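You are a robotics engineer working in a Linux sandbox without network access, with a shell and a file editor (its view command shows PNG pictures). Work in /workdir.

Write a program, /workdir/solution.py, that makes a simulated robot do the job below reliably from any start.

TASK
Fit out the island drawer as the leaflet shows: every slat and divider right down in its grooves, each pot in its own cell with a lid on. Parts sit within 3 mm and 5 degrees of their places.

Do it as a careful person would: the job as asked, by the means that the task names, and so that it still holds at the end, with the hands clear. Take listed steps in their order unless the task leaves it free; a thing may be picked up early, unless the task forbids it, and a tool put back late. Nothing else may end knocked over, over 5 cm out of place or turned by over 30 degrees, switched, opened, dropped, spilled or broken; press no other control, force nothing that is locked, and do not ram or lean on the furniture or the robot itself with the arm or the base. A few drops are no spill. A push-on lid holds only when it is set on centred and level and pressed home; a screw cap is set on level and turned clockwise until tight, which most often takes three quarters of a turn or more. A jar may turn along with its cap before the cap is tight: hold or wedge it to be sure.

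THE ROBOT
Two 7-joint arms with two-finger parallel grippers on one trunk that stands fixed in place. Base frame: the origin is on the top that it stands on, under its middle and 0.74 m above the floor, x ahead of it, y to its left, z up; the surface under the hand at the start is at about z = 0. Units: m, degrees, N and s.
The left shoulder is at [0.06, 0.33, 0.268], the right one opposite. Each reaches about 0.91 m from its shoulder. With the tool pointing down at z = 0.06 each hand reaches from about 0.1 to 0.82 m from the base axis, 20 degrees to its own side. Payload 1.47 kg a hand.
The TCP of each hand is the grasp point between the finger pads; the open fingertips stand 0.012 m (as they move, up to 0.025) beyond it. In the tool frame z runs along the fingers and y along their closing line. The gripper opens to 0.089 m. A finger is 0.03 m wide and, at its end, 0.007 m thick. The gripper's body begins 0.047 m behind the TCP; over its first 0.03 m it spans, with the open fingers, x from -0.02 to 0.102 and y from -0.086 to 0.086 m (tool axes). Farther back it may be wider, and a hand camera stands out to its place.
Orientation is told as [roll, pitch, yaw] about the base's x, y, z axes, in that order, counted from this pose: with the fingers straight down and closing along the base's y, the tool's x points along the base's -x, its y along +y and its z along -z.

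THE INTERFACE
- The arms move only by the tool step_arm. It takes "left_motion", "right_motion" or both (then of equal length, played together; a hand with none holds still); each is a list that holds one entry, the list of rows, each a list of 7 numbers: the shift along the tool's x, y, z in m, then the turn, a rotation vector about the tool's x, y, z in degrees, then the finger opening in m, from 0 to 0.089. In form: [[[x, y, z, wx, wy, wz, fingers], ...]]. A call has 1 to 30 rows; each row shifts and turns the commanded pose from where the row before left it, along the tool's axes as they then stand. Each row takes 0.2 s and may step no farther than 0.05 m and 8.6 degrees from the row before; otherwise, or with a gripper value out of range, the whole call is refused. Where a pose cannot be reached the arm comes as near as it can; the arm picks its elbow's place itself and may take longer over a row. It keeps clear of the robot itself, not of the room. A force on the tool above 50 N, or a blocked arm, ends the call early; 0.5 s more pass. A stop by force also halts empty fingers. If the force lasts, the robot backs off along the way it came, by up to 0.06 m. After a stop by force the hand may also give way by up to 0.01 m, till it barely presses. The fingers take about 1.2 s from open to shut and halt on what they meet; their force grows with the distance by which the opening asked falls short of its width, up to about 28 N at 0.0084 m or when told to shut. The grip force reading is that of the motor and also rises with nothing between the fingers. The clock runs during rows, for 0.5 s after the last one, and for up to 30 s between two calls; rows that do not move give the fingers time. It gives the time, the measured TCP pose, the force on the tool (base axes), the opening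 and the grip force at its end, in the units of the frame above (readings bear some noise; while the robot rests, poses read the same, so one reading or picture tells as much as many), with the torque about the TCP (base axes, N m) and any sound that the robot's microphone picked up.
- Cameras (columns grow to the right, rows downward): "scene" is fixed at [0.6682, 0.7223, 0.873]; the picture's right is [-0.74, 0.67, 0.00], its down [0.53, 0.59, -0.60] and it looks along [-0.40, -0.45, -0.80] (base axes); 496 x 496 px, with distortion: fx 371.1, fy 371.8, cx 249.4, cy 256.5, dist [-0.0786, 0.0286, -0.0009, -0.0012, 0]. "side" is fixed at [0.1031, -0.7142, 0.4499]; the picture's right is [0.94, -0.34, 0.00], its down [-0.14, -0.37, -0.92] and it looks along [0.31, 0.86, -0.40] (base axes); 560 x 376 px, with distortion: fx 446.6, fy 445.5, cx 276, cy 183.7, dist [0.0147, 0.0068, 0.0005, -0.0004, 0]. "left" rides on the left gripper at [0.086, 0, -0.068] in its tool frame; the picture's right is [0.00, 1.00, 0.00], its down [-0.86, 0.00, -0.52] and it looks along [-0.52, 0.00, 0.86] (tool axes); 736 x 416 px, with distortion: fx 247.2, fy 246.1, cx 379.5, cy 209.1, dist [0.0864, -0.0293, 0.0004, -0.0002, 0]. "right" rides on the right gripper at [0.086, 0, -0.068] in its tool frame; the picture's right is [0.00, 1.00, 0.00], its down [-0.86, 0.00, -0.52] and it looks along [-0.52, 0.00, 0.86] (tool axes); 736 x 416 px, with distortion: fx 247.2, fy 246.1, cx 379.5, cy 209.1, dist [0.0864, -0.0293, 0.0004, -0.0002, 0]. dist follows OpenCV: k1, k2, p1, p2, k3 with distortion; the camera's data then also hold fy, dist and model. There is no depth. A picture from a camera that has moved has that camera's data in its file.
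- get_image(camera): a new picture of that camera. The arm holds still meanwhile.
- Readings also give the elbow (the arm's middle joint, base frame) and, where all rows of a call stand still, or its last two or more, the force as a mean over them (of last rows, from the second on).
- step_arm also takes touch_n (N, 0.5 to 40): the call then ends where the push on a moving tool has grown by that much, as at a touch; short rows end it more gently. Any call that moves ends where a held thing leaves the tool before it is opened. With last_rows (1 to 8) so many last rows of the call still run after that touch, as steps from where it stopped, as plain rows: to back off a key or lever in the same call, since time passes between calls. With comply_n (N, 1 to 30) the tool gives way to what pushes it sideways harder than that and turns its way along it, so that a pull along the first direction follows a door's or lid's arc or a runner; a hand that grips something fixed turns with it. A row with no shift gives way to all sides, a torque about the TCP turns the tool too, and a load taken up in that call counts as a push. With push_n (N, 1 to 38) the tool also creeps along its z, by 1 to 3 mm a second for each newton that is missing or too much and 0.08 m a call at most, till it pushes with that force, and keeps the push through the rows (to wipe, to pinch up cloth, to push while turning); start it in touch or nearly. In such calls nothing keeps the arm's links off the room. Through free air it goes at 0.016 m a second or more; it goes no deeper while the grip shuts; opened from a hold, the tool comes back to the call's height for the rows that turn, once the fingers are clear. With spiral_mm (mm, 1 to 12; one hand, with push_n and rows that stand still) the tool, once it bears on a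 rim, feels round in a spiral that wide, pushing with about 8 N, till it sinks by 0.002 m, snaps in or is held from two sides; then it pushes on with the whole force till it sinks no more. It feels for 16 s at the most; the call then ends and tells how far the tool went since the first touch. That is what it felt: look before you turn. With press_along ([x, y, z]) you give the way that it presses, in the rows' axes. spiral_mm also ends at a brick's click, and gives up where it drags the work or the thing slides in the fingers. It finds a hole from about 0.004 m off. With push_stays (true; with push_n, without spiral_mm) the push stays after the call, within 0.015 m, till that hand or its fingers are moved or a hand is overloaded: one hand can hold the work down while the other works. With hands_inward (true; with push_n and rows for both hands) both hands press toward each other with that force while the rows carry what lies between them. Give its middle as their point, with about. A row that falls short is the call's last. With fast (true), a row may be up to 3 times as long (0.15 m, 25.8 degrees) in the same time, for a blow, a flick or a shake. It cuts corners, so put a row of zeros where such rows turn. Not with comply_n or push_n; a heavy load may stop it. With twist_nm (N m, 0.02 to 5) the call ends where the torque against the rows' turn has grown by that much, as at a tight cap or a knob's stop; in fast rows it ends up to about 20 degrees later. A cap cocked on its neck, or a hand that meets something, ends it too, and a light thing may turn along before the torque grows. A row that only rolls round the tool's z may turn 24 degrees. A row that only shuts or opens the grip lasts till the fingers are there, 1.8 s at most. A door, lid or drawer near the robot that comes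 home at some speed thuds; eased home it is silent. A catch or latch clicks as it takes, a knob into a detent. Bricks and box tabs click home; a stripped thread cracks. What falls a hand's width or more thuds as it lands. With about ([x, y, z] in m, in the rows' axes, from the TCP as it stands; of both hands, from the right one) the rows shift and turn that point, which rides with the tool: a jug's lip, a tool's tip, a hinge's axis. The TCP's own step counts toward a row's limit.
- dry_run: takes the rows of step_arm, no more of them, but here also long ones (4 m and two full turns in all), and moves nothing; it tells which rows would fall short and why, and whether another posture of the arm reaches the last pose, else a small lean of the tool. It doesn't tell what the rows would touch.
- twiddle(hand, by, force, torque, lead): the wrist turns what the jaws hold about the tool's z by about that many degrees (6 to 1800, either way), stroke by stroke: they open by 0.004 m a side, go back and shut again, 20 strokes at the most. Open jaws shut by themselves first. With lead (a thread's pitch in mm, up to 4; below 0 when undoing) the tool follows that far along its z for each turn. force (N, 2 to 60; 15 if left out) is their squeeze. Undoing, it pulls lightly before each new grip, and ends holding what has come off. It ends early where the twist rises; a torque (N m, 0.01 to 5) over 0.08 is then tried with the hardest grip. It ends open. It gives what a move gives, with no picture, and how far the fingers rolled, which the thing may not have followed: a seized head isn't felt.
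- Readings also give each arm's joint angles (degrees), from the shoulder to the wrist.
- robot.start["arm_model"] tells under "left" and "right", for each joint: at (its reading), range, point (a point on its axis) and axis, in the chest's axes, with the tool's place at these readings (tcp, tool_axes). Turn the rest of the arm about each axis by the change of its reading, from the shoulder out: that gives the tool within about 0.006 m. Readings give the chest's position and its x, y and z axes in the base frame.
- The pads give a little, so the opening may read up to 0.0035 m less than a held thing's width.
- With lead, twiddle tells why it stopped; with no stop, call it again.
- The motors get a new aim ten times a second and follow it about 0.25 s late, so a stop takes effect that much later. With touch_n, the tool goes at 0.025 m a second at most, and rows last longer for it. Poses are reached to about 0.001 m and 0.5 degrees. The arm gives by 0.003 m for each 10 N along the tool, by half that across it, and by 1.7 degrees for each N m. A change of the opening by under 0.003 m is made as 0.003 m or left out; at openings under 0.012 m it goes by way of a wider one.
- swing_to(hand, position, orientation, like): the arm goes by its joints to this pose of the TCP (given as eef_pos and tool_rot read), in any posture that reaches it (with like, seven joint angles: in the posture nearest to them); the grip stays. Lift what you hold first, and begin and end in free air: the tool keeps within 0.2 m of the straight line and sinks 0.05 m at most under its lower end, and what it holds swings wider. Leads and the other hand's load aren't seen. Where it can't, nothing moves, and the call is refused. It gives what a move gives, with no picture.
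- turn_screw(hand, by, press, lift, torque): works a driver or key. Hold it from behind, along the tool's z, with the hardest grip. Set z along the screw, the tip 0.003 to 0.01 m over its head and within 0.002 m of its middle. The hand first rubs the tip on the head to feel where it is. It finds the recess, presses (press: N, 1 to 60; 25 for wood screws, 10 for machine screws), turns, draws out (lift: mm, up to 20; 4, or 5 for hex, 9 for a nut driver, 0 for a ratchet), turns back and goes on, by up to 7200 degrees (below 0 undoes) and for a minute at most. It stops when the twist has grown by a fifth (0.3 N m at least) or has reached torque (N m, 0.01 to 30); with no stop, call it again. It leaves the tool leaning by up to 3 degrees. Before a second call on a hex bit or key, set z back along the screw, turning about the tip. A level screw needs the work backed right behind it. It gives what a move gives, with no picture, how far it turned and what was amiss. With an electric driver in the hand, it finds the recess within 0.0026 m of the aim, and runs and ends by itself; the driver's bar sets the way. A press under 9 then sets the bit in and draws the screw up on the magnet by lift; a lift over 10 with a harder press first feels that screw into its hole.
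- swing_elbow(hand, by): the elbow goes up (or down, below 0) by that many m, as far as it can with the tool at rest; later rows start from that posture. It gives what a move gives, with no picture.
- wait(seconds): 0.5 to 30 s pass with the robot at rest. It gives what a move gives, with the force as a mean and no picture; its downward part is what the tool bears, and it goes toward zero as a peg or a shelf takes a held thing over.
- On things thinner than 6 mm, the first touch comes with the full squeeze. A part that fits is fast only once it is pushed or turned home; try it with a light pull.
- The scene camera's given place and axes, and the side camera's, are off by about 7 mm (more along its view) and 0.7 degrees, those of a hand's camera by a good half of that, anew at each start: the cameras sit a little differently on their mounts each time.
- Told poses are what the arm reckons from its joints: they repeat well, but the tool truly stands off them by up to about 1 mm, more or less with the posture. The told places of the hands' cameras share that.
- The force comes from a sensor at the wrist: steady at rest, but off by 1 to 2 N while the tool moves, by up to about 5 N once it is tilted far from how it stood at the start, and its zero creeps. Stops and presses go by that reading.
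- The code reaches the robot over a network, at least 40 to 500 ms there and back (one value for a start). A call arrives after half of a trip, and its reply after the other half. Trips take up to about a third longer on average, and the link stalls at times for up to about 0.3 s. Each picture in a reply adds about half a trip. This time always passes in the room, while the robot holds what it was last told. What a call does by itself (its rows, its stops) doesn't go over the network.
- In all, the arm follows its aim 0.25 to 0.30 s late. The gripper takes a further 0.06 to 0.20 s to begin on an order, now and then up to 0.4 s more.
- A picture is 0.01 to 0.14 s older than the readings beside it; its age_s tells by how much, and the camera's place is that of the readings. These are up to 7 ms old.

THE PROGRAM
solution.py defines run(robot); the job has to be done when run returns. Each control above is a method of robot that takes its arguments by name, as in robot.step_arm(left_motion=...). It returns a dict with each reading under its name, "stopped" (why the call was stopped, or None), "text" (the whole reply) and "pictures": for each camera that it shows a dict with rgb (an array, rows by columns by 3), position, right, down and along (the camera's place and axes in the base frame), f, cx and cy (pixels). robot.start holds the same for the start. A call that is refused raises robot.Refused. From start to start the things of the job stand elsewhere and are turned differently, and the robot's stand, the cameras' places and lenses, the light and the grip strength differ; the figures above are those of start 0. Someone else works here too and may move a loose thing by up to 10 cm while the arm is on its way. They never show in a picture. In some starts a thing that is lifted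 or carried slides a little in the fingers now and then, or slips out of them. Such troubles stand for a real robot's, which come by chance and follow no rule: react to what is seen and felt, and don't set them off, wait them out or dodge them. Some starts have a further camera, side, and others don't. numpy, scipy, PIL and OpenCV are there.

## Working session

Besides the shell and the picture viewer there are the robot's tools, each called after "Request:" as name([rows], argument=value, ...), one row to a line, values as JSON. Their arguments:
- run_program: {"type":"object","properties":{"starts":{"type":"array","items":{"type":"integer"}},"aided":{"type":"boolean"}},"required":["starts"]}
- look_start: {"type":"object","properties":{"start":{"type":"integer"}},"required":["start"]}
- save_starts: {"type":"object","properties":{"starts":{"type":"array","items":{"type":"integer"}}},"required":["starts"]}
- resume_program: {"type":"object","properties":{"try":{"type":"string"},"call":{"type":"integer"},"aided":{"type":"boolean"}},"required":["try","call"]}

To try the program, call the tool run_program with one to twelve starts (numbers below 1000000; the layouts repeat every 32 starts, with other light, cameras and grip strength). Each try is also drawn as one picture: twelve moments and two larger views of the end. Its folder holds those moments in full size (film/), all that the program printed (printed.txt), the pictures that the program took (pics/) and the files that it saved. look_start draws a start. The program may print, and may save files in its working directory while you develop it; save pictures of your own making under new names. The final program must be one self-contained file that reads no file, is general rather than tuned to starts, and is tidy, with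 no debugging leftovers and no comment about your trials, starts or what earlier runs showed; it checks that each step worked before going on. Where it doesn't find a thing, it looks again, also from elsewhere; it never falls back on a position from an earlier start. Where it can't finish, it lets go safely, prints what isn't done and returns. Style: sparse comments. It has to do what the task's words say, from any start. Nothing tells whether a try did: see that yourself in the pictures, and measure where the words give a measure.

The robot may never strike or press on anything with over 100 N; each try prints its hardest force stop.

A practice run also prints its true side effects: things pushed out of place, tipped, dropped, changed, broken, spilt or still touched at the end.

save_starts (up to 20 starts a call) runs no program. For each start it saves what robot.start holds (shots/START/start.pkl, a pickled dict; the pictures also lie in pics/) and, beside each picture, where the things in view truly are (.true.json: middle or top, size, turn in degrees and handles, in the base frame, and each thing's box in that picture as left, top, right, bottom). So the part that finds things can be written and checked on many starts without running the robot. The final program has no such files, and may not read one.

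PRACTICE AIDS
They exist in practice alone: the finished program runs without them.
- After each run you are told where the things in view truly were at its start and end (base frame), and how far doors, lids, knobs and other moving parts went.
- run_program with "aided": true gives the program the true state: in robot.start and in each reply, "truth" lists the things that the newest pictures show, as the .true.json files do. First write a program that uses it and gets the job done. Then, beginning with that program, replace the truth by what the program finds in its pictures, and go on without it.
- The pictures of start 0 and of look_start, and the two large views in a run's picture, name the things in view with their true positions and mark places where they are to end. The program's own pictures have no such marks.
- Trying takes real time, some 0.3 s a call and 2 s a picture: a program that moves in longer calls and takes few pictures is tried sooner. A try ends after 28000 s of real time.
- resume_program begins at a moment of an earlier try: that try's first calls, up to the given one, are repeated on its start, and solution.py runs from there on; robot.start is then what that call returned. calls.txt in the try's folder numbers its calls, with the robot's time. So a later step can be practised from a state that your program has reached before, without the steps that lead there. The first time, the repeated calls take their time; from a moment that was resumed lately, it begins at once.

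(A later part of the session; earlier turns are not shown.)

```bash
cd /workdir && cat src/f_job.py
```

```text
# ---------------------------------------------------------------- what is where

SURE = 0.6
VIEW_PLAY = spread(0.7, 0.15)
LOOKOUTS = ((0.35, 0.55), (0.36, -0.1), (0.35, 0.25), (0.3, -0.3), (0.52, -0.1), (0.3, 0.75), (0.5, 0.55), (0.22, 0.05))


class Scene:
    def __init__(self, robot):
        self.hands = [Hand(robot, side) for side in ("left", "right")]
        self.drawer = Body("drawer", DRAWER, "pale")
        self.layout = [Body("cross slat", CROSS, "oak", pose(CROSS_X, 0, FLOOR + 0.021, yaw=90))]
        self.layout += [Body("grooved slat", SLAT, "oak", pose(0, k * PITCH, FLOOR + 0.021)) for k in (-1, 0, 1)]
        self.layout += [Body("divider", DIVIDER, "walnut", pose(DIVIDER_XS[groove], column_y(column), FLOOR + 0.02, yaw=90))
                        for column, groove in DIVIDER_PLAN]
        self.layout += [Body(f"{colour} pot", POT, colour, pose(CELL_X, column_y(column), FLOOR + 0.027))
                        for column, colour in enumerate(POT_PLAN)]
        self.layout += [Body("lid", LID, "oak", shifted(pot.T, 0.033 * Z)) for pot in self.layout[-len(POT_PLAN):]]
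        self.parts = [place.at(None) for place in self.layout]
        self.overviews = []

    def others(self, *parts):
        return [body for body in (self.drawer, *self.parts) if body.T is not None and body not in parts]

    def goal(self, place):
        T = self.drawer.T @ place.T
        for pot in self.others() if place.shape is LID else ():
            if pot.shape is POT and norm((pot.T - T)[:2, 3]) < 0.01:
                T[:2, 3] = pot.T[:2, 3]
        return T

    def sits(self, part, place):
        if part.name != place.name or part.T is None:
            return False
        off = inv(self.goal(place)) @ stance(part)
        square = part.shape.round or min(abs(heading(off @ turn)) for turn in likenesses(part.shape)) < 3
        highest = off[2, 3] + max(0, abs(part.T[2, 0]) - 0.004) * part.shape.high[0]
        return square and tilt(off) < 4 and norm(off[:2, 3]) < 0.0024 and -0.003 < highest < 0.0015

    def filled(self, place):
        return any(self.sits(part, place) for part in self.parts)

    def loose(self):
        return [part for part in self.parts if not any(self.sits(part, place) for place in self.layout)]

    def over_drawer(self, point, margin=0.0):
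        return (np.abs(apply(inv(self.drawer.T), point)[..., :2]) < DRAWER.high[:2] + margin).all(-1)

    def clear_for(self, hand):
        for other in self.hands:
            if other is not hand and apart(other.T, other.berth) > 0.02:
                other.travel(other.berth)

    def look_round(self, hand, target, yaws, distance, slant, count=4):
        self.clear_for(hand)
        views = []
        for yaw in yaws:
            options = (viewpoint(target, yaw + turn, distance, slant + lean)
                       for lean in (0, -15, 15) for turn in (0, 20, -20))
            T = next((T for T in options if hand.reaches(T, raised(T))), None)
            if T is not None and len(views) < count:
                try:
                    hand.travel(T)
                except Setback:
                    continue
                if hand.opening < OPEN and not hand.load:
                    hand.set_fingers(OPEN)
                views.append(hand.look())
        return views

    def anchor(self, views):
        """Corrects the views' places by the drawer that they show."""
        fit(self.drawer.at(self.drawer.T), views, self.others(self.drawer), (4, 3, 2, 1.5), spread(1e-3, 1e-4), VIEW_PLAY)

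    def find_drawer(self):
        for x, y in itertools.product((0.35, 0.5), (0.2, 0.4, 0, -0.2)):
            views = self.look_round(self.hands[y < 0.1], np.array([x, y, 0]), (90, -90), 0.45, 0, 1)
            for merit, body in search(self.drawer, views, [], (x - 0.3, y - 0.35, 0.04), (x + 0.35, y + 0.35, 0.06)):
                if merit > 0.7:
                    self.drawer.T = pose(*body.T[:2, 3], yaw=heading(body.T))
                    return
        raise Setback("the drawer is nowhere to be seen")

    def calibrate(self, hand):
        centre = self.drawer.T[:3, 3]
        views = [*self.look_round(hand, centre, (90, 180, -90, 0), 0.25, 28),
                 *self.look_round(hand, centre, (90, -90), 0.32, 0)]
        drawer = self.drawer.at(self.drawer.T)
        fit(drawer, views, [], (10, 8, 5, 3, 2, 1.5, 1.5), spread((10, 10, 0.5), (0.05, 0.05, 2)),
            spread(0.1, 0.02), spread(4, 0.5))
        floor = apply(drawer.T, lattice((-0.08, -0.1, FLOOR), (0.08, 0.1, FLOOR), 0.01))
        shades = np.vstack([view.image[view.index(view.project(floor[view.shows(floor, [])]))] for view in views])
        hand.camera.gain = hand.camera.gain * FLOOR_GREY / np.median(shades, axis=0)
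        hand.camera.calibrated = True
        for view in views:
            view.develop()
        note("cal", hand.side, len(views), show(drawer.T), show(hand.camera.fix), evidence(drawer, views, []))  #dbg
        if hand is self.hands[0]:
            self.drawer.T = pose(*drawer.T[:2, 3], yaw=heading(drawer.T))

    def review(self, views, target, radius):
        """Measures the known parts round the target again, and forgets those that aren't there."""
        if self.over_drawer(target, 0.03):
            self.anchor(views)
        for part in self.others(self.drawer):
            inner, others = apply(part.T, part.shape.filling[::7]), self.others(part)
            good = [view for view in views if view.shows(inner, others).mean() > 0.3]
            if part.distance([target], 1)[0] < radius and len(good) > 1:
                merit = track(part, good, others, spread(2, 1))
                note("  review", part.name, round(merit, 2), show(part.T), truth(part)) if merit < 0.7 or radius < 0.1 else 0  #dbg
                if merit < SURE:
                    part.T = None

    def survey(self, target, distance=0.35, turn=0):
        """Looks at a spot from all sides and searches it for the parts whose places aren't known."""
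        target = np.array([*target[:2], 0.02])
        hand = min(self.hands, key=lambda hand: abs(hand.stretch(target) - 0.4))
        views = self.look_round(hand, target, np.array([0, 90, 180, -90]) + turn, distance, 18)
        keep("survey", views=views, job=self, target=target, distance=distance)  #dbg
        if len(views) > 1:
            self.take_in(views, target, 0.85 * distance)
            self.overviews = self.overviews[:8] + views

    def take_in(self, views, target, radius):
        self.review(views, target, 0.6 * radius)
        names = dict.fromkeys(part.name for part in sorted(self.parts, key=lambda part: -part.shape.radius))
        for (standing, top), name in itertools.product(((True, 0.09), (False, 0.13)), names):
            missing = [part for part in self.parts if part.name == name and part.T is None]
            corners = (*(target[:2] - radius), 0), (*(target[:2] + radius), top)
            found = search(missing[0], views, self.others(), *corners, standing, len(missing)) if missing else []
            for part, (merit, body) in zip(missing, found):
                note("found" if merit > SURE + 0.05 else "  junk", name, standing, round(merit, 2), show(body.T), truth(body))  #dbg
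                if merit > SURE + 0.05:
                    part.T = body.T

    def hunt(self, wanted, turn=0):
        for lookout in LOOKOUTS:
            if any(part.T is None for part in wanted):
                self.survey(lookout, turn=turn)

    def unseen(self, tool):
        """The share of the gripper's underside that would be where no picture has shown free air."""
        points = apply(tool, lattice((-0.04, -0.05, -0.047), (0.115, 0.05, -0.047), 0.02))
        free = self.over_drawer(points, 0.03)
        for view in self.overviews:
            free |= view.coloured("bench", points)
        return 1 - free.mean()


# ---------------------------------------------------------------- the job

Plan = namedtuple("Plan", "cost hand part grip goal")


class Job(Scene):
    def __init__(self, robot):
        super().__init__(robot)
        self.botched = []

    def ways_to_take(self, part, grips):
        stand, others = stance(part), self.others(part)
        for grip in grips:
            tool = stand @ grip.T
            if tool[2, 2] < -0.6:
                free = clearance(tool, grip.width + 2 * grip.room, others)
                wariness = sum(3 * np.exp(-apart(tool, T, 0.02) / 0.015) for T in self.botched)
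                if free > -0.001:
                    yield grip.cost + max(0, 0.005 - free) * 600 + 4 * self.unseen(tool) + wariness, grip

    def plan(self, parts, goals, grips):
        options = []
        for part in parts:
            for (cost, grip), goal, hand in itertools.product(self.ways_to_take(part, grips), goals, self.hands):
                stretch = max(hand.stretch(T[:3, 3]) for T in (part.T, goal))
                options.append(Plan(cost + 2 * stretch + 20 * max(0, stretch - 0.62), hand, part, grip, goal))
        best = None
        for plan in sorted(options, key=lambda plan: plan.cost):
            if best and plan.cost >= best.cost:
                break
            take, put = stance(plan.part) @ plan.grip.T, plan.goal @ plan.grip.T
            if plan.hand.reaches(put, take, raised(put), raised(take @ pose(z=-0.05))):
                short = self.shortfall(put, plan.grip, plan.part)
                if short < (0.008 if plan.part.shape is POT else 0.001) and not (best and best.cost <= plan.cost + 100 * short):
                    best = plan._replace(cost=plan.cost + 100 * short)
        return best

    def shortfall(self, tool, grip, part):
        """How far above this pose the fingers have to stay so as to open freely."""
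        heights = np.arange(0, 0.01, 0.001)
        return next((z for z in heights if clearance(shifted(tool, z * Z), grip.width + 0.008, self.others(part)) > 0.001), 1)

    def take(self, hand, part, grip):
        views, origin = [], stance(part)
        part.T = origin
        for back in (0.13, 0.05):
            above = part.T @ grip.T @ pose(z=-0.05)
            hand.go(above) if views else hand.travel(shifted(above, (back - 0.05) * Z))
            if hand.opening < OPEN:
                hand.set_fingers(OPEN)
            views.append(hand.look())
            track(part, views, self.others(part), spread((1, 1, 0.3), (0.05, 0.05, 0.001 if part.shape.round else 1)))
            merit = evidence(part, views[-1:], self.others(part))
            note(" hover", round(merit, 2), show(inv(origin) @ part.T), truth(part))  #dbg
            if merit < SURE - 0.1:
                keep("moved", views=views, job=self, part=part)  #dbg
                raise Setback("it isn't where it was")
        hand.set_fingers(grip.width + 2 * grip.room)
        tool = part.T @ grip.T
        self.botched.append(tool)
        if not hand.move(tool, touch_n=4, speed=0.025) and apart(hand.T, tool) > 0.003:
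            hand.move(above, speed=0.05)
            raise Setback("the fingers met something")
        hand.set_fingers(0)
        off = to_twist(inv(tool) @ hand.T)
        note(" grip", hand.gap, off[:3] * 1e3)  #dbg
        if not -0.0035 < hand.gap - grip.width < 0.002:
            hand.set_fingers(grip.width + 2 * grip.room)
            hand.move(above, speed=0.05)
            raise Setback("the fingers missed it")
        self.botched.pop()
        hand.load, hand.grip = part, grip._replace(T=grip.T @ pose(off[0], 0, off[2]))

    def carry(self, hand, goal):
        """Brings the load to just above the goal, no higher than it takes to clear everything."""
        part, end = hand.load, goal @ hand.grip.T
        corners = lattice(part.shape.low, part.shape.high, 1)
        hanging = max(T[2, 3] - apply(T @ inv(hand.grip.T), corners)[:, 2].min() for T in (hand.aim, end))
        tallest = max(apply(body.T, body.shape.points)[:, 2].max() for body in self.others(part))
        start, end = (raised(T, tallest + hanging + 0.028) for T in (hand.aim, end))
        hand.go(start, speed=0.05)
        stops = [start, end]
        if part.shape in (SLAT, CROSS):
            outward = [(T[:3, 3] - hand.chain.shoulder) * (1, 1, 0) for T in stops]
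            stops = [shifted(T, np.clip(norm(v), 0.28, 0.38) * unit(v) - v) for T, v in zip(stops, outward)]
        hand.go(stops[0], *hand.route(*stops, 10), end)

    def release(self, hand):
        part, grip = hand.load, hand.grip
        part.T, hand.load = hand.T @ inv(grip.T), None
        hand.set_fingers(grip.width + 0.008)
        hand.move(hand.aim @ pose(z=-0.04), speed=0.05)

    def measure_load(self, hand):
        """The tool's pose in the frame of its load, from a picture that also shows the drawer."""
        part, view = hand.load, hand.look()
        part.T = view.tool @ inv(hand.grip.T)
        self.anchor([view])
        part.T = expected = view.tool @ inv(hand.grip.T)
        leeway = spread((2, 0.5, 4), (0.2, 1, 0.3)) if part.shape in (SLAT, CROSS) else spread((0.3, 0.5, 3), (0.3, 0.5, 0.3))
        merit = track(part, [view], self.others(part), leeway, [(0, 0, -z) for z in (0.003, 0.006, 0.009, 0.012)])
        note(" inhand", round(merit, 2), show(inv(expected) @ part.T), truth(part), hand.gap)  #dbg
        keep("inhand", view=view, job=self, part=part, grip=hand.grip.T)  #dbg
        return inv(part.T) @ hand.T

    def put_in(self, hand, goal):
        part = hand.load
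        lip = RIM - goal[2, 3] - part.shape.low[2]
        for _ in range(3):
            self.carry(hand, goal)
            feed = Feed(hand, goal, self.measure_load(hand))
            hand.go(shifted(goal @ feed.hold, (max(lip, 0.007) + 0.018) * Z), speed=0.04)
            if part.shape is POT:
                done = feed.seat(self.shortfall(shifted(goal @ feed.hold, -0.002 * Z), hand.grip, part) % 1 - 0.002)
            else:
                done = (part.shape is LID or feed.enter(lip)) and feed.seat()
            if done:
                break
        if part.shape is not POT:
            feed.lower(feed.left - 0.008, 20 if part.shape is LID else 8)
        hand.grip = hand.grip._replace(T=feed.hold)
        self.release(hand)
        part.T[2, 3] = goal[2, 3]

    def install(self, place, attempt):
        goal = self.goal(place)
        wanted = [part for part in self.loose() if part.name == place.name]
        self.hunt(wanted, 45 * attempt)
        parts = [part for part in wanted if part.T is not None]
        plan = self.plan(parts, [goal @ turn for turn in likenesses(place.shape)], upright_grips(place.shape))
        if plan is None:
            raise NotImplementedError("no plan")
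        hand, part = plan.hand, plan.part
        note("==", self.layout.index(place), place.name, hand.side, round(plan.cost, 1), show(part.T), show(plan.grip.T @ DOWN), round(heading(plan.goal)))  #dbg
        try:
            self.clear_for(hand)
            self.take(hand, part, plan.grip)
            self.put_in(hand, plan.goal)
        except Setback as reason:
            note("SETBACK", reason, show(hand.T), truth(part))  #dbg
            if hand.load:
                raise
            spot, part.T = part.T[:3, 3], None
            self.survey(spot, 0.28)
            return
        yaw = heading(hand.T @ DOWN)
        views = self.look_round(hand, goal[:3, 3], (yaw, yaw + 90, yaw - 90, yaw + 180), 0.21, 20, 2)
        keep("placed", views=views, job=self, part=part, goal=goal)  #dbg
        self.review(views, goal[:3, 3], 0.025)
        if part.T is None:
            self.survey(goal[:3, 3], 0.28)
        note(" placed", self.filled(place), part.T is not None and show(inv(plan.goal) @ part.T))  #dbg

    def do(self):
        if self.drawer.T is None:
            self.find_drawer()
            for hand in self.hands:
                self.calibrate(hand)
            self.hunt(self.parts)
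        for place in self.layout:
            for attempt in range(4):
                if not self.filled(place):
                    checkpoint(self, self.layout.index(place))  #dbg
                    self.install(place, attempt)
            if not self.filled(place):
                raise Setback("not filled")


def run(robot):
    Job(robot).do()
```

```bash
cd /workdir && cat src/e_grip.py src/d_hand.py
```

```text
# ---------------------------------------------------------------- grips and feeding in

# T is the tool's pose in the part's frame, width what the fingers close on, room how far each stands off before.
Grip = namedtuple("Grip", "T width room cost")


def grip_at(tips, width, room, cost):
    return Grip(tips @ DOWN @ pose(z=-fingertip(width)), width, room, cost)


@cache
def upright_grips(shape):
    """The grips from a part's top, with which it can be put in."""
    top = shape.high[2]
    if shape.round:
        width, depths = (0.054, (0.013, 0.01, 0.0065)) if shape is POT else (0.015, (0.0115,))
        return [grip_at(pose(z=top - depth, yaw=yaw), width, 0.007, (depths[0] - depth) * 200)
                for yaw in range(0, 360, 15) for depth in depths]
    offsets, depths = ((0, -0.014, 0.014), (0.019, 0.01)) if shape is DIVIDER else (np.arange(-3, 4) * 0.02, (0.025, 0.014))
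    return [grip_at(pose(x, 0, top - depth, pitch=pitch, yaw=yaw), 2 * shape.high[1], 0.007,
                    8 * abs(x) / shape.high[0] + abs(pitch) / 10 + (depths[0] - depth) * 300)
            for x, yaw, pitch, depth in itertools.product(offsets, (0, 180), (0, -12, 12, -24, 24), depths)]


def likenesses(shape):
    """The turns about its upright that leave a shape as it was."""
    return [pose(yaw=yaw) for yaw in range(0, 360, 90 if shape.round else 360 if shape is SLAT else 180)]


def stance(body):
    """The body's pose with its top up where that is a matter of choice, and level if it is nearly so."""
    T = body.T @ FLIPS[2] if body.shape is DIVIDER and body.T[2, 2] < 0 else body.T
    if tilt(T) < 4 and abs(T[2, 0]) * body.shape.high[0] < 0.002:
        return pose(*T[:3, 3], yaw=0 if body.shape.round else heading(T))
    if body.shape.round:
        return pose(*T[:3, 3], pitch=tilt(T), yaw=np.degrees(np.arctan2(T[1, 2], T[0, 2])))
    return T


@cache
def gripper_points(gap):
    return np.vstack([lattice(low, high, 0.006 if high[2] > -0.01 else 0.02) for low, high in gripper_boxes(gap)])


def clearance(tool, gap, bodies):
    points = apply(tool, gripper_points(gap))
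    points = points[points[:, 2] < 0.13]
    near = [body for body in bodies if norm((body.T - tool)[:2, 3]) < body.shape.radius + 0.2]
    return min(np.min(gaps, initial=0.01) for gaps in [points[:, 2], *(body.distance(points, 0.01) for body in near)])


class Feed:
    """Lowers a held part to its seat, working it about where it catches."""

    def __init__(self, hand, goal, hold):
        self.hand, self.goal, self.hold, self.shape = hand, goal, hold, hand.load.shape
        self.unloaded = hand.wrench

    @property
    def left(self):
        return (self.hand.T - self.goal @ self.hold)[2, 3]

    def bearing(self):
        """How hard the part is held up, and at which end, from -1 to 1."""
        wrench = self.hand.wrench - self.unloaded
        up, lopsided = wrench[2], -wrench[3:] @ self.goal[:3, 1] / self.shape.high[0]
        if self.shape in (SLAT, CROSS):
            up = max(0.4 * up + 0.6 * abs(lopsided), up - 0.7)
        else:
            up -= 0.7
        return up, np.clip(lopsided / max(up, 1), -1, 1)

    def lower(self, height, force, speed=0.006):
        """Goes down, yielding to a push from the side or else making up for the arm's own drift."""
        aside = (self.hand.wrench - self.unloaded)[:3] * (1, 1, 0)
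        if norm(aside) > 1.5:
            now = self.hand.T @ inv(self.hold)
            self.goal = shifted(self.goal, (now - self.goal)[:3, 3] * (1, 1, 0) + 0.0001 * aside + 0.0002 * unit(aside))
        drift = (self.goal @ self.hold - self.hand.T)[:3, 3] * (0.7, 0.7, 0)
        return self.hand.move(shifted(self.hand.aim, drift + (height - self.left) * Z), speed=speed, touch_n=force)

    def work(self, size):
        end, centre = self.bearing()[1], self.hand.aim @ inv(self.hold)
        phase = np.linspace(0, 2 * np.pi, 30)[1:]
        along, across = -size * np.sin(phase) * (1 if end > 0 else -1), 1.2 * size * np.sin(3 * phase)
        turn = np.degrees(across * end / max(self.shape.high[0], 0.08))
        path = [centre @ pose(x, y, yaw=yaw) @ self.hold for x, y, yaw in zip(along, across, turn)]
        self.hand.play([*path, path[-1]])
        self.tell("work", size)  #dbg

    def enter(self, lip):
        for height in lip + np.array([0.008, 0.003, -0.002, -0.004, -0.007]):
            self.lower(height, 5)
            self.tell("enter", round((height - lip) * 1e3))  #dbg
            for size in (0.001, 0.0018):
                if self.bearing()[0] > 0.6:
                    self.work(size)
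            if self.left > height + 0.005:
                return False
        return True

    def seat(self, lowest=-0.004):
        for force in (4, 8, 14):
            if self.left > 0.012:
                self.lower(0.01, force, 0.012)
            self.lower(lowest, force)
            self.tell("seat", force)  #dbg
            if self.left < 0.002 + max(lowest, 0):
                break
            if not self.shape.round:
                self.hand.move(shifted(self.hand.aim, -0.001 * Z))
                self.work(0.001)
        return self.left < 0.01
    def tell(self, *a): note("  ", *a, show(inv(self.goal) @ self.hand.T @ inv(self.hold))[[0, 1, 2, 5]], self.hand.wrench - self.unloaded, np.array(self.bearing()))  #dbg


# ---------------------------------------------------------------- the arms

ROW_TIME = 0.2
CRUISE = 0.18
JOINT_ROOM = np.array([5, 5, 5, 3, 5, 5, 8])


class Setback(Exception):
    """A step didn't work."""


class Chain:
    """An arm's joints, to tell what it reaches with its elbow up."""

    def __init__(self, start, side):
        model, chest = start["arm_model"][side], frame(np.transpose(start["chest axes"]), start["chest position"])
        self.zero, self.limits = np.radians(model["at"]), np.array(model["range"])
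        self.points, self.axes = apply(chest, model["point"]), unit(model["axis"] @ chest[:3, :3].T)
        self.tool = chest @ frame(np.transpose(model["tool_axes"]), model["tcp"])
        self.shoulder = self.points[0]
        self.limits[3, 0] = 45

    def forward(self, joints):
        turn, shift, points, axes = np.eye(3), np.zeros(3), [], []
        turns = Rotation.from_rotvec(self.axes * (joints - self.zero)[:, None]).as_matrix()
        for point, axis, own in zip(self.points, self.axes, turns):
            points.append(turn @ point + shift)
            axes.append(turn @ axis)
            turn = turn @ own
            shift = points[-1] - turn @ point
        return frame(turn, shift) @ self.tool, np.array(points), np.array(axes)

    def solve(self, T, margin=1):
        wrist = T[:3, 3] - 0.25 * T[:3, 2] - self.shoulder
        bearing, sense = np.arctan2(wrist[1], wrist[0]), np.sign(self.axes[0, 2])
        roll = (np.arctan2(T[1, 1], T[0, 1]) - np.pi / 2 - bearing) % (2 * np.pi) - np.pi
        joints, free = np.array([sense * bearing, -0.2, 0, 2.3, 0, 0.9, -sense * roll]), [0, 1, 3, 4, 5, 6]
        for _ in range(25):
            reached, points, axes = self.forward(joints)
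            error = np.r_[(T - reached)[:3, 3], 0.3 * to_twist(T @ inv(reached))[3:]]
            if norm(error) < 2e-4:
                joints = np.degrees(joints)
                joints[6] = (joints[6] + 180) % 360 - 180
                room = np.minimum(joints - self.limits[:, 0], self.limits[:, 1] - joints)
                return joints if (room >= margin * JOINT_ROOM).all() else None
            J = np.c_[np.cross(axes, reached[:3, 3] - points), 0.3 * axes].T[:, free]
            step = np.linalg.solve(J.T @ J + 1e-5 * np.eye(6), J.T @ error)
            joints[free] += step * min(1, 0.4 / np.abs(step).max())
        return None


def raised(T, height=CRUISE):
    return shifted(T, max(0, height - T[2, 3]) * Z)


def apart(A, B, lever=0.1):
    twist = to_twist(inv(A) @ B)
    return np.hypot(norm(twist[:3]), lever * norm(twist[3:]))


def viewpoint(target, yaw, distance, slant):
    """The tool's pose for seeing the target, clear of the fingers, from so many degrees off the vertical."""
    T = pose(pitch=20 - slant, yaw=yaw) @ DOWN
    return shifted(T, target - apply(T @ MOUNT, distance * unit(Z - 0.2 * Y)))


class Hand:
    def __init__(self, robot, side):
        self.robot, self.side, self.camera, self.chain = robot, side, Camera(), Chain(robot.start, side)
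        self.read(robot.start)
        self.aim, self.opening = self.T, OPEN
        self.load = self.grip = None
        outward = np.sign(self.chain.shoulder[1])
        self.berth = shifted(pose(0.12, 0.24 * outward, yaw=60 * outward - 180) @ DOWN, self.chain.shoulder)

    def read(self, reply):
        self.T = pose(*reply[f"{self.side}_eef_pos"], *reply[f"{self.side}_tool_rot"]) @ DOWN
        self.wrench = np.r_[reply[f"{self.side}_ft_force"], reply[f"{self.side}_ft_torque"]]
        self.gap = reply[f"{self.side}_finger_gap"]
        return not reply.get("stopped")

    def order(self, control, **arguments):
        try:
            return self.read(control(**arguments))
        except self.robot.Refused:
            return False

    def stretch(self, point):
        return norm(point[:2] - self.chain.shoulder[:2])

    def reaches(self, *poses):
        for T in poses:
            spine = apply(T, [(0, 0, 0), (0, 0, -0.25)])[:, :2]
            if min(norm(spine, axis=1)) < 0.17 or min(norm(spine - self.chain.shoulder[:2] * (1, -1), axis=1)) < 0.22:
                return False
        return all(self.chain.solve(T) is not None for T in poses)

    def play(self, path, **options):
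        rows = [to_twist(inv(a) @ b) for a, b in zip([self.aim, *path], path)]
        rows = [np.r_[row[:3], np.degrees(row[3:]), self.opening].tolist() for row in rows]
        unhindered = self.order(self.robot.step_arm, **{f"{self.side}_motion": [rows]}, **options)
        arrived = unhindered and apart(self.T, path[-1]) < 0.006
        self.aim = path[-1] if arrived else self.T
        if self.load and not arrived:
            self.rest(1)
        if self.load and self.gap < self.grip.width - 0.0045:
            self.load.T, self.load = self.T @ inv(self.grip.T), None
            raise Setback("it slipped out of the fingers")
        return arrived

    def move(self, *poses, speed=0.12, **options):
        """Leads the tool through the poses, and tells whether it got there without a stop."""
        path = []
        for start, end in zip([self.aim, *poses], poses):
            count = max(1, int(np.ceil(apart(start, end, 0.17) / (speed * ROW_TIME))))
            path += [start @ from_twist(to_twist(inv(start) @ end) * (k + 1) / count) for k in range(count)]
        return all(self.play(path[k:k + 30], **options) for k in range(0, len(path), 30))

    def go(self, *poses, **options):
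        if not self.move(*poses, **options):
            raise Setback("the arm was stopped on its way")

    def rest(self, seconds=0.5):
        self.order(self.robot.wait, seconds=seconds)

    def set_fingers(self, opening):
        self.opening = float(np.clip(opening, 0, OPEN))
        self.play([self.aim] * 3)

    def route(self, start, end, step):
        """The poses that the joints pass on their direct way, kept level and clear of the trunk."""
        ends = self.chain.solve(start, -2), self.chain.solve(end, 0)
        if ends[0] is None or ends[1] is None:
            return [end]
        count = int(np.ceil((np.abs(ends[1] - ends[0]) * (1, 1, 1, 1, 1, 1, 0.5)).max() / step))
        poses = []
        for share in np.arange(1, count) / max(count, 1):
            T = self.chain.forward(np.radians(ends[0] + share * (ends[1] - ends[0])))[0]
            T[2, 3] = start[2, 3] + share * (end - start)[2, 3]
            x, y, _ = apply(T, -0.25 * Z)
            poses.append(shifted(T, max(0, np.sqrt(max(0, 0.19**2 - y**2)) - abs(x)) * X))
        return [*poses, end]

    def swing(self, T):
        joints = self.chain.solve(T, 0)
        angles = Rotation.from_matrix((T @ DOWN)[:3, :3]).as_euler("xyz", degrees=True)
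        arrived = joints is not None and self.order(self.robot.swing_to, hand=self.side, position=T[:3, 3].tolist(),
                                                    orientation=angles.tolist(), like=joints.tolist())
        self.aim = T if arrived else self.T
        return arrived

    def travel(self, T):
        """Takes the empty hand to a pose, over everything on the bench."""
        if self.T[2, 3] < CRUISE - 0.045:
            self.move(raised(self.aim))
        above = T if T[2, 3] > CRUISE - 0.04 else raised(T)
        if self.T[2, 3] < CRUISE - 0.045:
            raise Setback("the hand can't be lifted")
        if not self.swing(above) and not [self.swing(via) for via in self.route(self.aim, above, 35)][-1]:
            raise Setback("the arm found no way there")
        if above is not T:
            self.go(T)

    def look(self):
        self.rest()
        return View(self.robot.get_image(camera=self.side)["pictures"][self.side], self.camera, self.gap)
```

```bash
cd /workdir && cat src/b_view.py src/c_find.py
```

```text
# ---------------------------------------------------------------- pictures

BENCH_RGB = np.array([99.0, 110.0, 100.0])
FLOOR_GREY = 175

# A colour is a strip in the plane of log(R/G) and log(B/G): its ends, half its width, its range of brightness.
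COLOURS = {
    "oak": ((0.22, -0.36), (0.31, -0.63), 0.07, (30, 400)),
    "pale": ((0.10, -0.19), (0.16, -0.29), 0.07, (50, 400)),
    "walnut": ((0.15, -0.08), (0.32, -0.34), 0.08, (10, 135)),
    "red": ((0.4, -0.05), (1.3, -0.35), 0.2, (15, 400)),
    "yellow": ((0.18, -0.7), (0.35, -1.65), 0.16, (20, 400)),
    "blue": ((-0.12, 0.18), (-0.58, 0.58), 0.14, (15, 400)),
    "white": ((0.01, -0.02), (0.07, -0.11), 0.05, (40, 400)),
    "bench": ((-0.085, -0.09), (-0.11, -0.12), 0.04, (40, 160)),
}
DIRECTIONS = 8


class Camera:
    """What is learnt about a hand camera: how it sits on its mount, and its colour gains."""

    def __init__(self):
        self.fix = np.eye(4)
        self.calibrated = False
        self.gain = None

    def balance_on_bench(self, rgb):
        pixels = cv2.blur(rgb, (5, 5))[::4, ::4].reshape(-1, 3) + 1.0
        pixels = pixels[pixels[:, 1] > 0.5 * np.median(pixels[:, 1])]
        greenness = pixels[:, 1] / (0.7 * pixels[:, 0] + 0.3 * pixels[:, 2])
        self.gain = BENCH_RGB / np.median(pixels[greenness > np.quantile(greenness, 0.75)], axis=0)


class View:
    def __init__(self, picture, camera, gap):
        self.camera, self.rgb, self.gap = camera, np.ascontiguousarray(picture["rgb"]), gap
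        axes = np.array([picture["right"], picture["down"], picture["along"]]).T
        self.told = frame(Rotation.from_matrix(axes).as_matrix(), picture["position"])
        self.fix = np.eye(4)
        self.focal = np.array([picture["f"], picture.get("fy", picture["f"])], np.float32)
        self.centre = np.array([picture["cx"], picture["cy"]], np.float32) - 0.45
        self.distortion = [float(k) for k in picture.get("dist", np.zeros(5))]
        self.size = np.array(self.rgb.shape[1::-1])
        if camera.gain is None:
            camera.balance_on_bench(self.rgb)
        self.develop()

    def develop(self):
        self.image = cv2.GaussianBlur((self.rgb * self.camera.gain).astype(np.float32), (0, 0), 0.7)
        self.maps = {}
        covered = np.zeros(self.rgb.shape[:2], np.uint8)
        covered[-20:] = covered[0] = covered[:, 0] = covered[:, -1] = 1
        to_camera = inv(MOUNT @ self.camera.fix)
        for low, high in gripper_boxes(self.gap)[:8]:
            corners = self.pixels(apply(to_camera, lattice(low, high, 1)))
            cv2.fillConvexPoly(covered, cv2.convexHull(np.round(corners).astype(np.int32)), 1)
        margin = 5 if self.camera.calibrated else 25
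        self.clear = cv2.dilate(covered, np.ones((margin, margin), np.uint8)) == 0

    @property
    def T(self):
        return self.told @ self.camera.fix @ self.fix

    @property
    def eye(self):
        return self.T[:3, 3]

    @property
    def tool(self):
        return self.T @ inv(MOUNT @ self.camera.fix)

    def pixels(self, local):
        k1, k2, p1, p2, k3 = self.distortion
        depth = np.maximum(local[..., 2], 1e-4)
        x, y = local[..., 0] / depth, local[..., 1] / depth
        r2 = np.minimum(x * x + y * y, 3.2)
        radial = 1 + r2 * (k1 + r2 * (k2 + r2 * k3)) + np.clip(2 * (p1 * y + p2 * x), -0.1, 0.1)
        return np.stack([x * radial + p2 * r2, y * radial + p1 * r2], -1) * self.focal + self.centre

    def project(self, points):
        return self.pixels(apply(inv(self.T).astype(points.dtype), points))

    def index(self, pixels):
        column, row = np.moveaxis(np.clip(pixels + 0.5, 0, self.size - 1).astype(int), -1, 0)
        return row, column

    def shows(self, points, occluders):
        shown = self.clear[self.index(self.project(points))]
        for body in occluders:
            shown[shown] = ~body.hides(points[shown], self.eye)
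        return shown

    def coloured(self, colour, points):
        if colour not in self.maps:
            start, end, width, (darkest, brightest) = (np.float32(v) for v in COLOURS[colour])
            log = np.log(self.image + 8)
            chroma = log[..., ::2] - log[..., 1:2] - start
            share = np.clip(chroma @ (end - start) / norm(end - start) ** 2, 0, 1)
            near = norm(chroma - share[..., None] * (end - start), axis=2) < width
            brightness = self.image.max(2)
            mask = (near & (brightness > darkest) & (brightness < brightest)).astype(np.float32)
            self.maps[colour] = (cv2.blur(mask, (5, 5)) > (0.9 if colour == "bench" else 0.3)) & self.clear
        return self.maps[colour][self.index(self.project(points))]

    def edge_map(self, blur):
        """For each direction, how near each pixel is to an edge that runs that way."""
        if blur not in self.maps:
            gx, gy = (cv2.Sobel(self.image, cv2.CV_32F, *order) / 8 for order in ((1, 0), (0, 1)))
            xx, xy, yy = ((a * b).sum(2) / (norm(self.image, axis=2) + 20) for a, b in ((gx, gx), (gx, gy), (gy, gy)))
            across, contrast = np.arctan2(2 * xy, xx - yy) / 2, np.sqrt(xx + yy)
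            crest = cv2.Canny(*((100 * contrast * f(across)).astype(np.int16) for f in (np.cos, np.sin)), 20, 35,
                              L2gradient=True) > 0
            layers = []
            for k in range(DIRECTIONS):
                fitting = crest & (np.abs(np.cos(across - k * np.pi / DIRECTIONS)) < 0.4)
                layers.append(cv2.distanceTransform((~fitting).astype(np.uint8), cv2.DIST_L2, 3))
            self.maps[blur] = (255 / (1 + (np.minimum(layers, 99) / blur) ** 2)).astype(np.uint8)
        return self.maps[blur]

    def nearest_edges(self, pixels, normals, reach):
        """Offsets along the normals to the likeliest edges, and the edges' contrasts."""
        steps = np.arange(-reach - 1, reach + 1.01, 0.5)
        line = pixels[:, None] + steps[:, None] * normals[:, None]
        profile = 0
        for aside in (-1, 0, 1):
            at = (line + aside * (normals[:, ::-1] * (1, -1))[:, None]).astype(np.float32)
            profile = profile + cv2.remap(self.image, at, None, cv2.INTER_CUBIC, borderMode=cv2.BORDER_REPLICATE) / 3
        slope = norm(profile[:, 2:] - profile[:, :-2], axis=2)
        level = np.sqrt(norm(profile[:, 2:-2], axis=2) + 20)
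        before, here, after, steps = slope[:, :-2], slope[:, 1:-1], slope[:, 2:], steps[2:-2]
        contrast = ((here > before) & (here >= after)) * here / level
        best = np.arange(len(pixels)), (contrast * np.exp(-0.85 * (steps / reach) ** 2)).argmax(1)
        bend = np.minimum(before[best] - 2 * here[best] + after[best], -1e-6)
        return steps[best[1]] + np.clip(0.25 * (before[best] - after[best]) / bend, -0.5, 0.5), contrast[best]

    def match(self, body, occluders, reach):
        """Pairs the body's visible edge points with edges in the picture."""
        points, tangents = body.shape.outline(apply(inv(body.T), self.eye))
        world = apply(body.T, points)
        pixels = self.project(world)
        run = (self.project(apply(body.T, points + 1e-4 * tangents)) - pixels) / 1e-4
        keep = norm(run, axis=1) * norm(world - self.eye, axis=1) > 0.3 * self.focal[0]
        keep[keep] = self.shows(world[keep], [body, *occluders])
        normals = unit(run[keep])[:, ::-1] * (1, -1)
        offsets, contrast = self.nearest_edges(pixels[keep], normals, reach) if keep.any() else np.zeros((2, 0))
        return points[keep], tangents[keep], normals, offsets, contrast


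def fit(body, views, occluders, reaches, leeway, view_leeway=spread(0.01, 0.002), mount_leeway=None):
    """Lays the body's edges on those in the pictures, moving it, each view and the mount within their leeways."""
    origin, camera = body.T.copy(), views[0].camera
    stiffness = 1 / np.r_[leeway, spread(1e-4, 1e-5) if mount_leeway is None else mount_leeway,
                          np.tile(view_leeway, len(views))] ** 2
    for reach in reaches:
        slopes, errors, trust = [], [], []
        for k, view in enumerate(views):
            points, _, normals, offsets, contrast = view.match(body, occluders, reach)
            to_camera = inv(view.T) @ body.T
            local = apply(to_camera, points)
            pixels = view.pixels(local)
            pull = np.stack([((view.pixels(local + 1e-5 * e) - pixels) * normals).sum(1) / 1e-5 for e in (X, Y, Z)], 1)
            own = pull @ to_camera[:3, :3]
            J = np.zeros((len(points), len(stiffness)))
            J[:, :6] = np.c_[own, np.cross(points, own)]
            J[:, 6:12] = J[:, 12 + 6 * k:18 + 6 * k] = -np.c_[pull, np.cross(local, pull)]
            slopes.append(J)
            errors.append(offsets)
            trust.append(np.clip((contrast - 0.15) / 0.8, 0, 1))
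        J, errors, trust = np.vstack(slopes), np.concatenate(errors), np.concatenate(trust)
        strayed = np.concatenate([to_twist(inv(origin) @ body.T), to_twist(camera.fix) * (mount_leeway is not None),
                                  *(to_twist(view.fix) for view in views)])
        step = np.zeros(len(stiffness))
        for scale in np.linspace(0.8, 0.2, 8) * reach:
            weighted = J.T * (trust / (1 + ((errors - J @ step) / scale) ** 2))
            step = np.linalg.solve(weighted @ J + np.diag(stiffness), weighted @ errors - stiffness * strayed)
        body.T = body.T @ from_twist(step[:6])
        if mount_leeway is not None:
            camera.fix = camera.fix @ from_twist(step[6:12])
        for view, twist in zip(views, step[12:].reshape(-1, 6)):
            view.fix = view.fix @ from_twist(twist)


# ---------------------------------------------------------------- finding things

RANDOM = np.random.default_rng(0)
CELL = 0.004
FLIPS = (np.eye(4), pose(yaw=180), pose(roll=180), pose(pitch=180))
STANDING, LOOSE = spread((20, 20, 5), (0.5, 0.5, 10)), spread(20, 15)


def evidence(body, views, others):
    """How well the pictures bear the body out, from 0 to 1: by its colour and by its edges of each direction."""
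    found, sought = np.zeros(3), np.zeros(3)
    inner = apply(body.T, body.shape.filling[::max(1, len(body.shape.filling) // 300) | 1])
    for view in views:
        _, tangents, _, offsets, contrast = view.match(body, others, 2)
        kind = (np.abs(tangents[:, 2 if body.shape.round else 0]) > 0.99).astype(int)
        shown = inner[view.shows(inner, others)]
        found += np.r_[np.bincount(kind, (np.abs(offsets) < 1.1) & (contrast > 0.3), 2),
                       view.coloured(body.colour, shown).sum()]
        sought += np.r_[np.bincount(kind, minlength=2), len(shown)]
    edges = found[:2].sum() / (sought[:2].sum() + 5)
    share = (found + 10 * edges) / (sought + 10)
    return (edges if body.shape.round else np.sqrt(share[0] * share[1])) * min(1, share[2] / 0.8)


def colour_hull(colour, views, others, low, high):
    """The cells of space that have the colour in most of the views that show them."""
    counts = np.ceil(np.subtract(high, low) / CELL).astype(int)
    cells = (low + CELL * np.indices(counts).reshape(3, -1).T).astype(np.float32)
    hits = np.array([view.coloured(colour, cells) for view in views])
    likely = hits.sum(0) >= min(2, len(views))
    shown = np.array([view.shows(cells[likely], others) for view in views])
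    return cells[likely][(hits[:, likely] & shown).sum(0) > 0.6 * (shown.sum(0) + 0.5)]


def attitudes(shape, standing):
    """Orientations to try, so close together that the shape's rim moves by a cell or two."""
    step = np.degrees(CELL / shape.radius)
    if shape.round:
        angles = [(0, pitch, yaw) for pitch in ([0] if standing else range(0, 181, 15))
                  for yaw in np.linspace(0, 360, 1 + int(24 * np.sin(np.radians(pitch))), endpoint=False)]
    elif standing:
        angles = [(0, 0, yaw) for yaw in np.arange(0, 180, step)]
    else:
        steepest = int(np.degrees(np.arcsin(min(1, 0.045 / shape.radius))) / (3 * step))
        angles = list(itertools.product(range(0, 180, 18), 3 * step * np.arange(-steepest, steepest + 1),
                                        np.arange(0, 180, 2 * step)))
    return Rotation.from_euler("xyz", angles, degrees=True).as_matrix()


def fitting_poses(shape, cells, standing, count=3000):
    """Poses in which the shape lies mostly within the cells."""
    low = cells.min(0) - 2 * shape.radius - CELL
    index = np.round((cells - low) / CELL).astype(int)
    filled = np.zeros(index.max(0) + int(2 * shape.radius / CELL) + 3, np.uint8)
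    filled[tuple(index.T)] = 1
    probes = [shape.filling[norm(shape.filling, axis=1).argmin()]]
    for _ in range(40):
        probes.append(shape.filling[norm(shape.filling[:, None] - probes, axis=2).min(1).argmax()])
    probes = np.array([shape.filling[norm(shape.filling - p, axis=1) < 0.012].mean(0) for p in probes])
    turns = attitudes(shape, standing)
    flat, rows = index @ filled.strides, []
    for k, turn in enumerate(turns):
        offsets = np.round((probes[1:] - probes[0]) @ turn.T / CELL).astype(int) @ filled.strides
        alive = RANDOM.integers(len(flat), size=min(2 * len(flat), 8_000_000 // len(turns)))
        for tested, needed in ((2, 1), (8, 6), (40, 30)):
            inside = filled.ravel()[flat[alive] + offsets[:tested, None]].sum(0)
            alive, inside = alive[inside >= needed], inside[inside >= needed]
        rows.append(np.c_[inside, alive, np.full(len(alive), k)])
    inside, cell, turn = np.vstack(rows).astype(int).T
    best = np.argsort(-inside - 4 * RANDOM.random(len(inside)))[:count]
    return turns[turn[best]], cells[cell[best]] - turns[turn[best]] @ probes[0]


def edge_scores(shape, turns, places, views, blur):
    chosen = RANDOM.choice(len(shape.points), 90, replace=False)
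    turns, places = turns.astype(np.float32), places.astype(np.float32)
    points, tangents, a, b = (np.float32(v[chosen]) @ turns.transpose(0, 2, 1)
                              for v in (shape.points, shape.tangents, *shape.normals))
    points += places[:, None]
    found = sought = 0
    for view in views:
        pixels, sight = view.project(points), np.float32(view.eye) - points
        run = view.project(points + tangents / 1000) - pixels
        direction = np.round(np.arctan2(run[..., 1], run[..., 0]) * DIRECTIONS / np.pi).astype(int) % DIRECTIONS
        row, column = view.index(pixels)
        facing = (np.einsum("ijk,ijk->ij", a, sight) > 0) | (np.einsum("ijk,ijk->ij", b, sight) > 0)
        shown = facing & view.clear[row, column]
        found = found + (shown * view.edge_map(blur)[direction, row, column]).sum(1) / 255
        sought = sought + shown.sum(1)
    return found / (sought + 30)


def likeliest_poses(shape, cells, views, standing, count):
    """Separate poses within the cells, each improved by trial on the pictures' edges."""
    turns, places = fitting_poses(shape, cells, standing)
    scores = edge_scores(shape, turns, places, views, 2.5) if len(turns) else np.zeros(1)
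    for _ in range(count):
        if scores.max() <= 0:
            return
        near = np.flatnonzero((norm(places - places[scores.argmax()], axis=1) < 0.02) & (scores > 0))
        R, p, merit = turns[near], places[near], scores[near]
        scores[near] = 0
        for size, blur in ((0.003, 2.5), (0.002, 2.5), (0.0012, 1.2)):
            parents = np.resize(np.argsort(-merit)[:10], 150)
            nudge = RANDOM.normal(size=(150, 3)) * size / np.maximum(norm(shape.high * (1 - np.eye(3)), axis=1), 0.02)
            R = R[parents] @ Rotation.from_rotvec(nudge * (Z if standing else 1)).as_matrix()
            p = p[parents] + RANDOM.normal(size=(150, 3)) * size
            merit = edge_scores(shape, R, p, views, blur)
        T = frame(R[merit.argmax()], p[merit.argmax()])
        scores[shape.distance(apply(inv(T), places)) < 2 * CELL] /= 2
        yield T


def best_way_round(body, views, others):
    """Settles which end and edge of a nearly symmetric thing is which, and where a slat lies along its line."""
    slides = np.zeros(1) if body.shape is DRAWER else np.arange(-0.05, 0.05, 0.001)
    options = []
    for flip in FLIPS[:2 if body.shape is DRAWER else 4]:
        turned, merit = body.at(body.T @ flip), np.zeros(len(slides))
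        across = np.abs(body.shape.tangents[:, 0]) < 0.5
        points, tangents = apply(turned.T, body.shape.points[across]), body.shape.tangents[across] @ turned.T[:3, :3].T
        for view in views:
            shown = ~turned.hides(points, view.eye)
            run = view.project(points + tangents / 1000)[shown] - view.project(points)[shown]
            direction = np.round(np.arctan2(run[:, 1], run[:, 0]) * DIRECTIONS / np.pi).astype(int) % DIRECTIONS
            row, column = view.index(view.project(points[shown] + slides[:, None, None] * turned.T[:3, 0]))
            merit += view.edge_map(1.2)[direction, row, column].sum(1)
        turned.T = turned.T @ pose(x=slides[merit.argmax()])
        fit(turned, views, others, (2, 1.5), spread(2, 0.5))
        options.append(turned)
    body.T = max(options, key=lambda option: evidence(option, views, others)).T


def search(kind, views, others, low, high, standing=True, count=1):
    """Up to so many things of a kind between two corners, each with its evidence, the surest first."""
    cells = colour_hull(kind.colour, views, others, low, high)
    found = []
    for T in likeliest_poses(kind.shape, cells, views, standing, 2 * count + 2) if len(cells) > 20 else ():
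        body = kind.at(T)
        fit(body, views, others, (3, 2, 1.5), STANDING if standing else LOOSE)
        if body.shape in (SLAT, CROSS, DRAWER):
            best_way_round(body, views, others)
        found.append((evidence(body, views, others), body))
    kept = []
    for merit, body in sorted(found, key=lambda entry: -entry[0]):
        inner = apply(body.T, body.shape.filling)
        if all((other.distance(inner) < -0.001).mean() < 0.05 for other in [*others, *(b for _, b in kept)]):
            kept.append((merit, body))
    return kept


def track(body, views, others, leeway, nudges=((0.003, 0, 0), (-0.003, 0, 0), (0, 0.003, 0), (0, -0.003, 0))):
    """Measures a body whose place is roughly known, and gives the evidence for it."""
    trials = []
    for nudge in ((0, 0, 0), *nudges):
        trial = body.at(shifted(body.T, nudge))
        fit(trial, views, others, (4, 2, 1.5), leeway)
        trials.append((evidence(trial, views, others), trial.T))
    merit, body.T = max(trials, key=lambda trial: trial[0] + 0.03 * (trial is trials[0]))
    return merit
```

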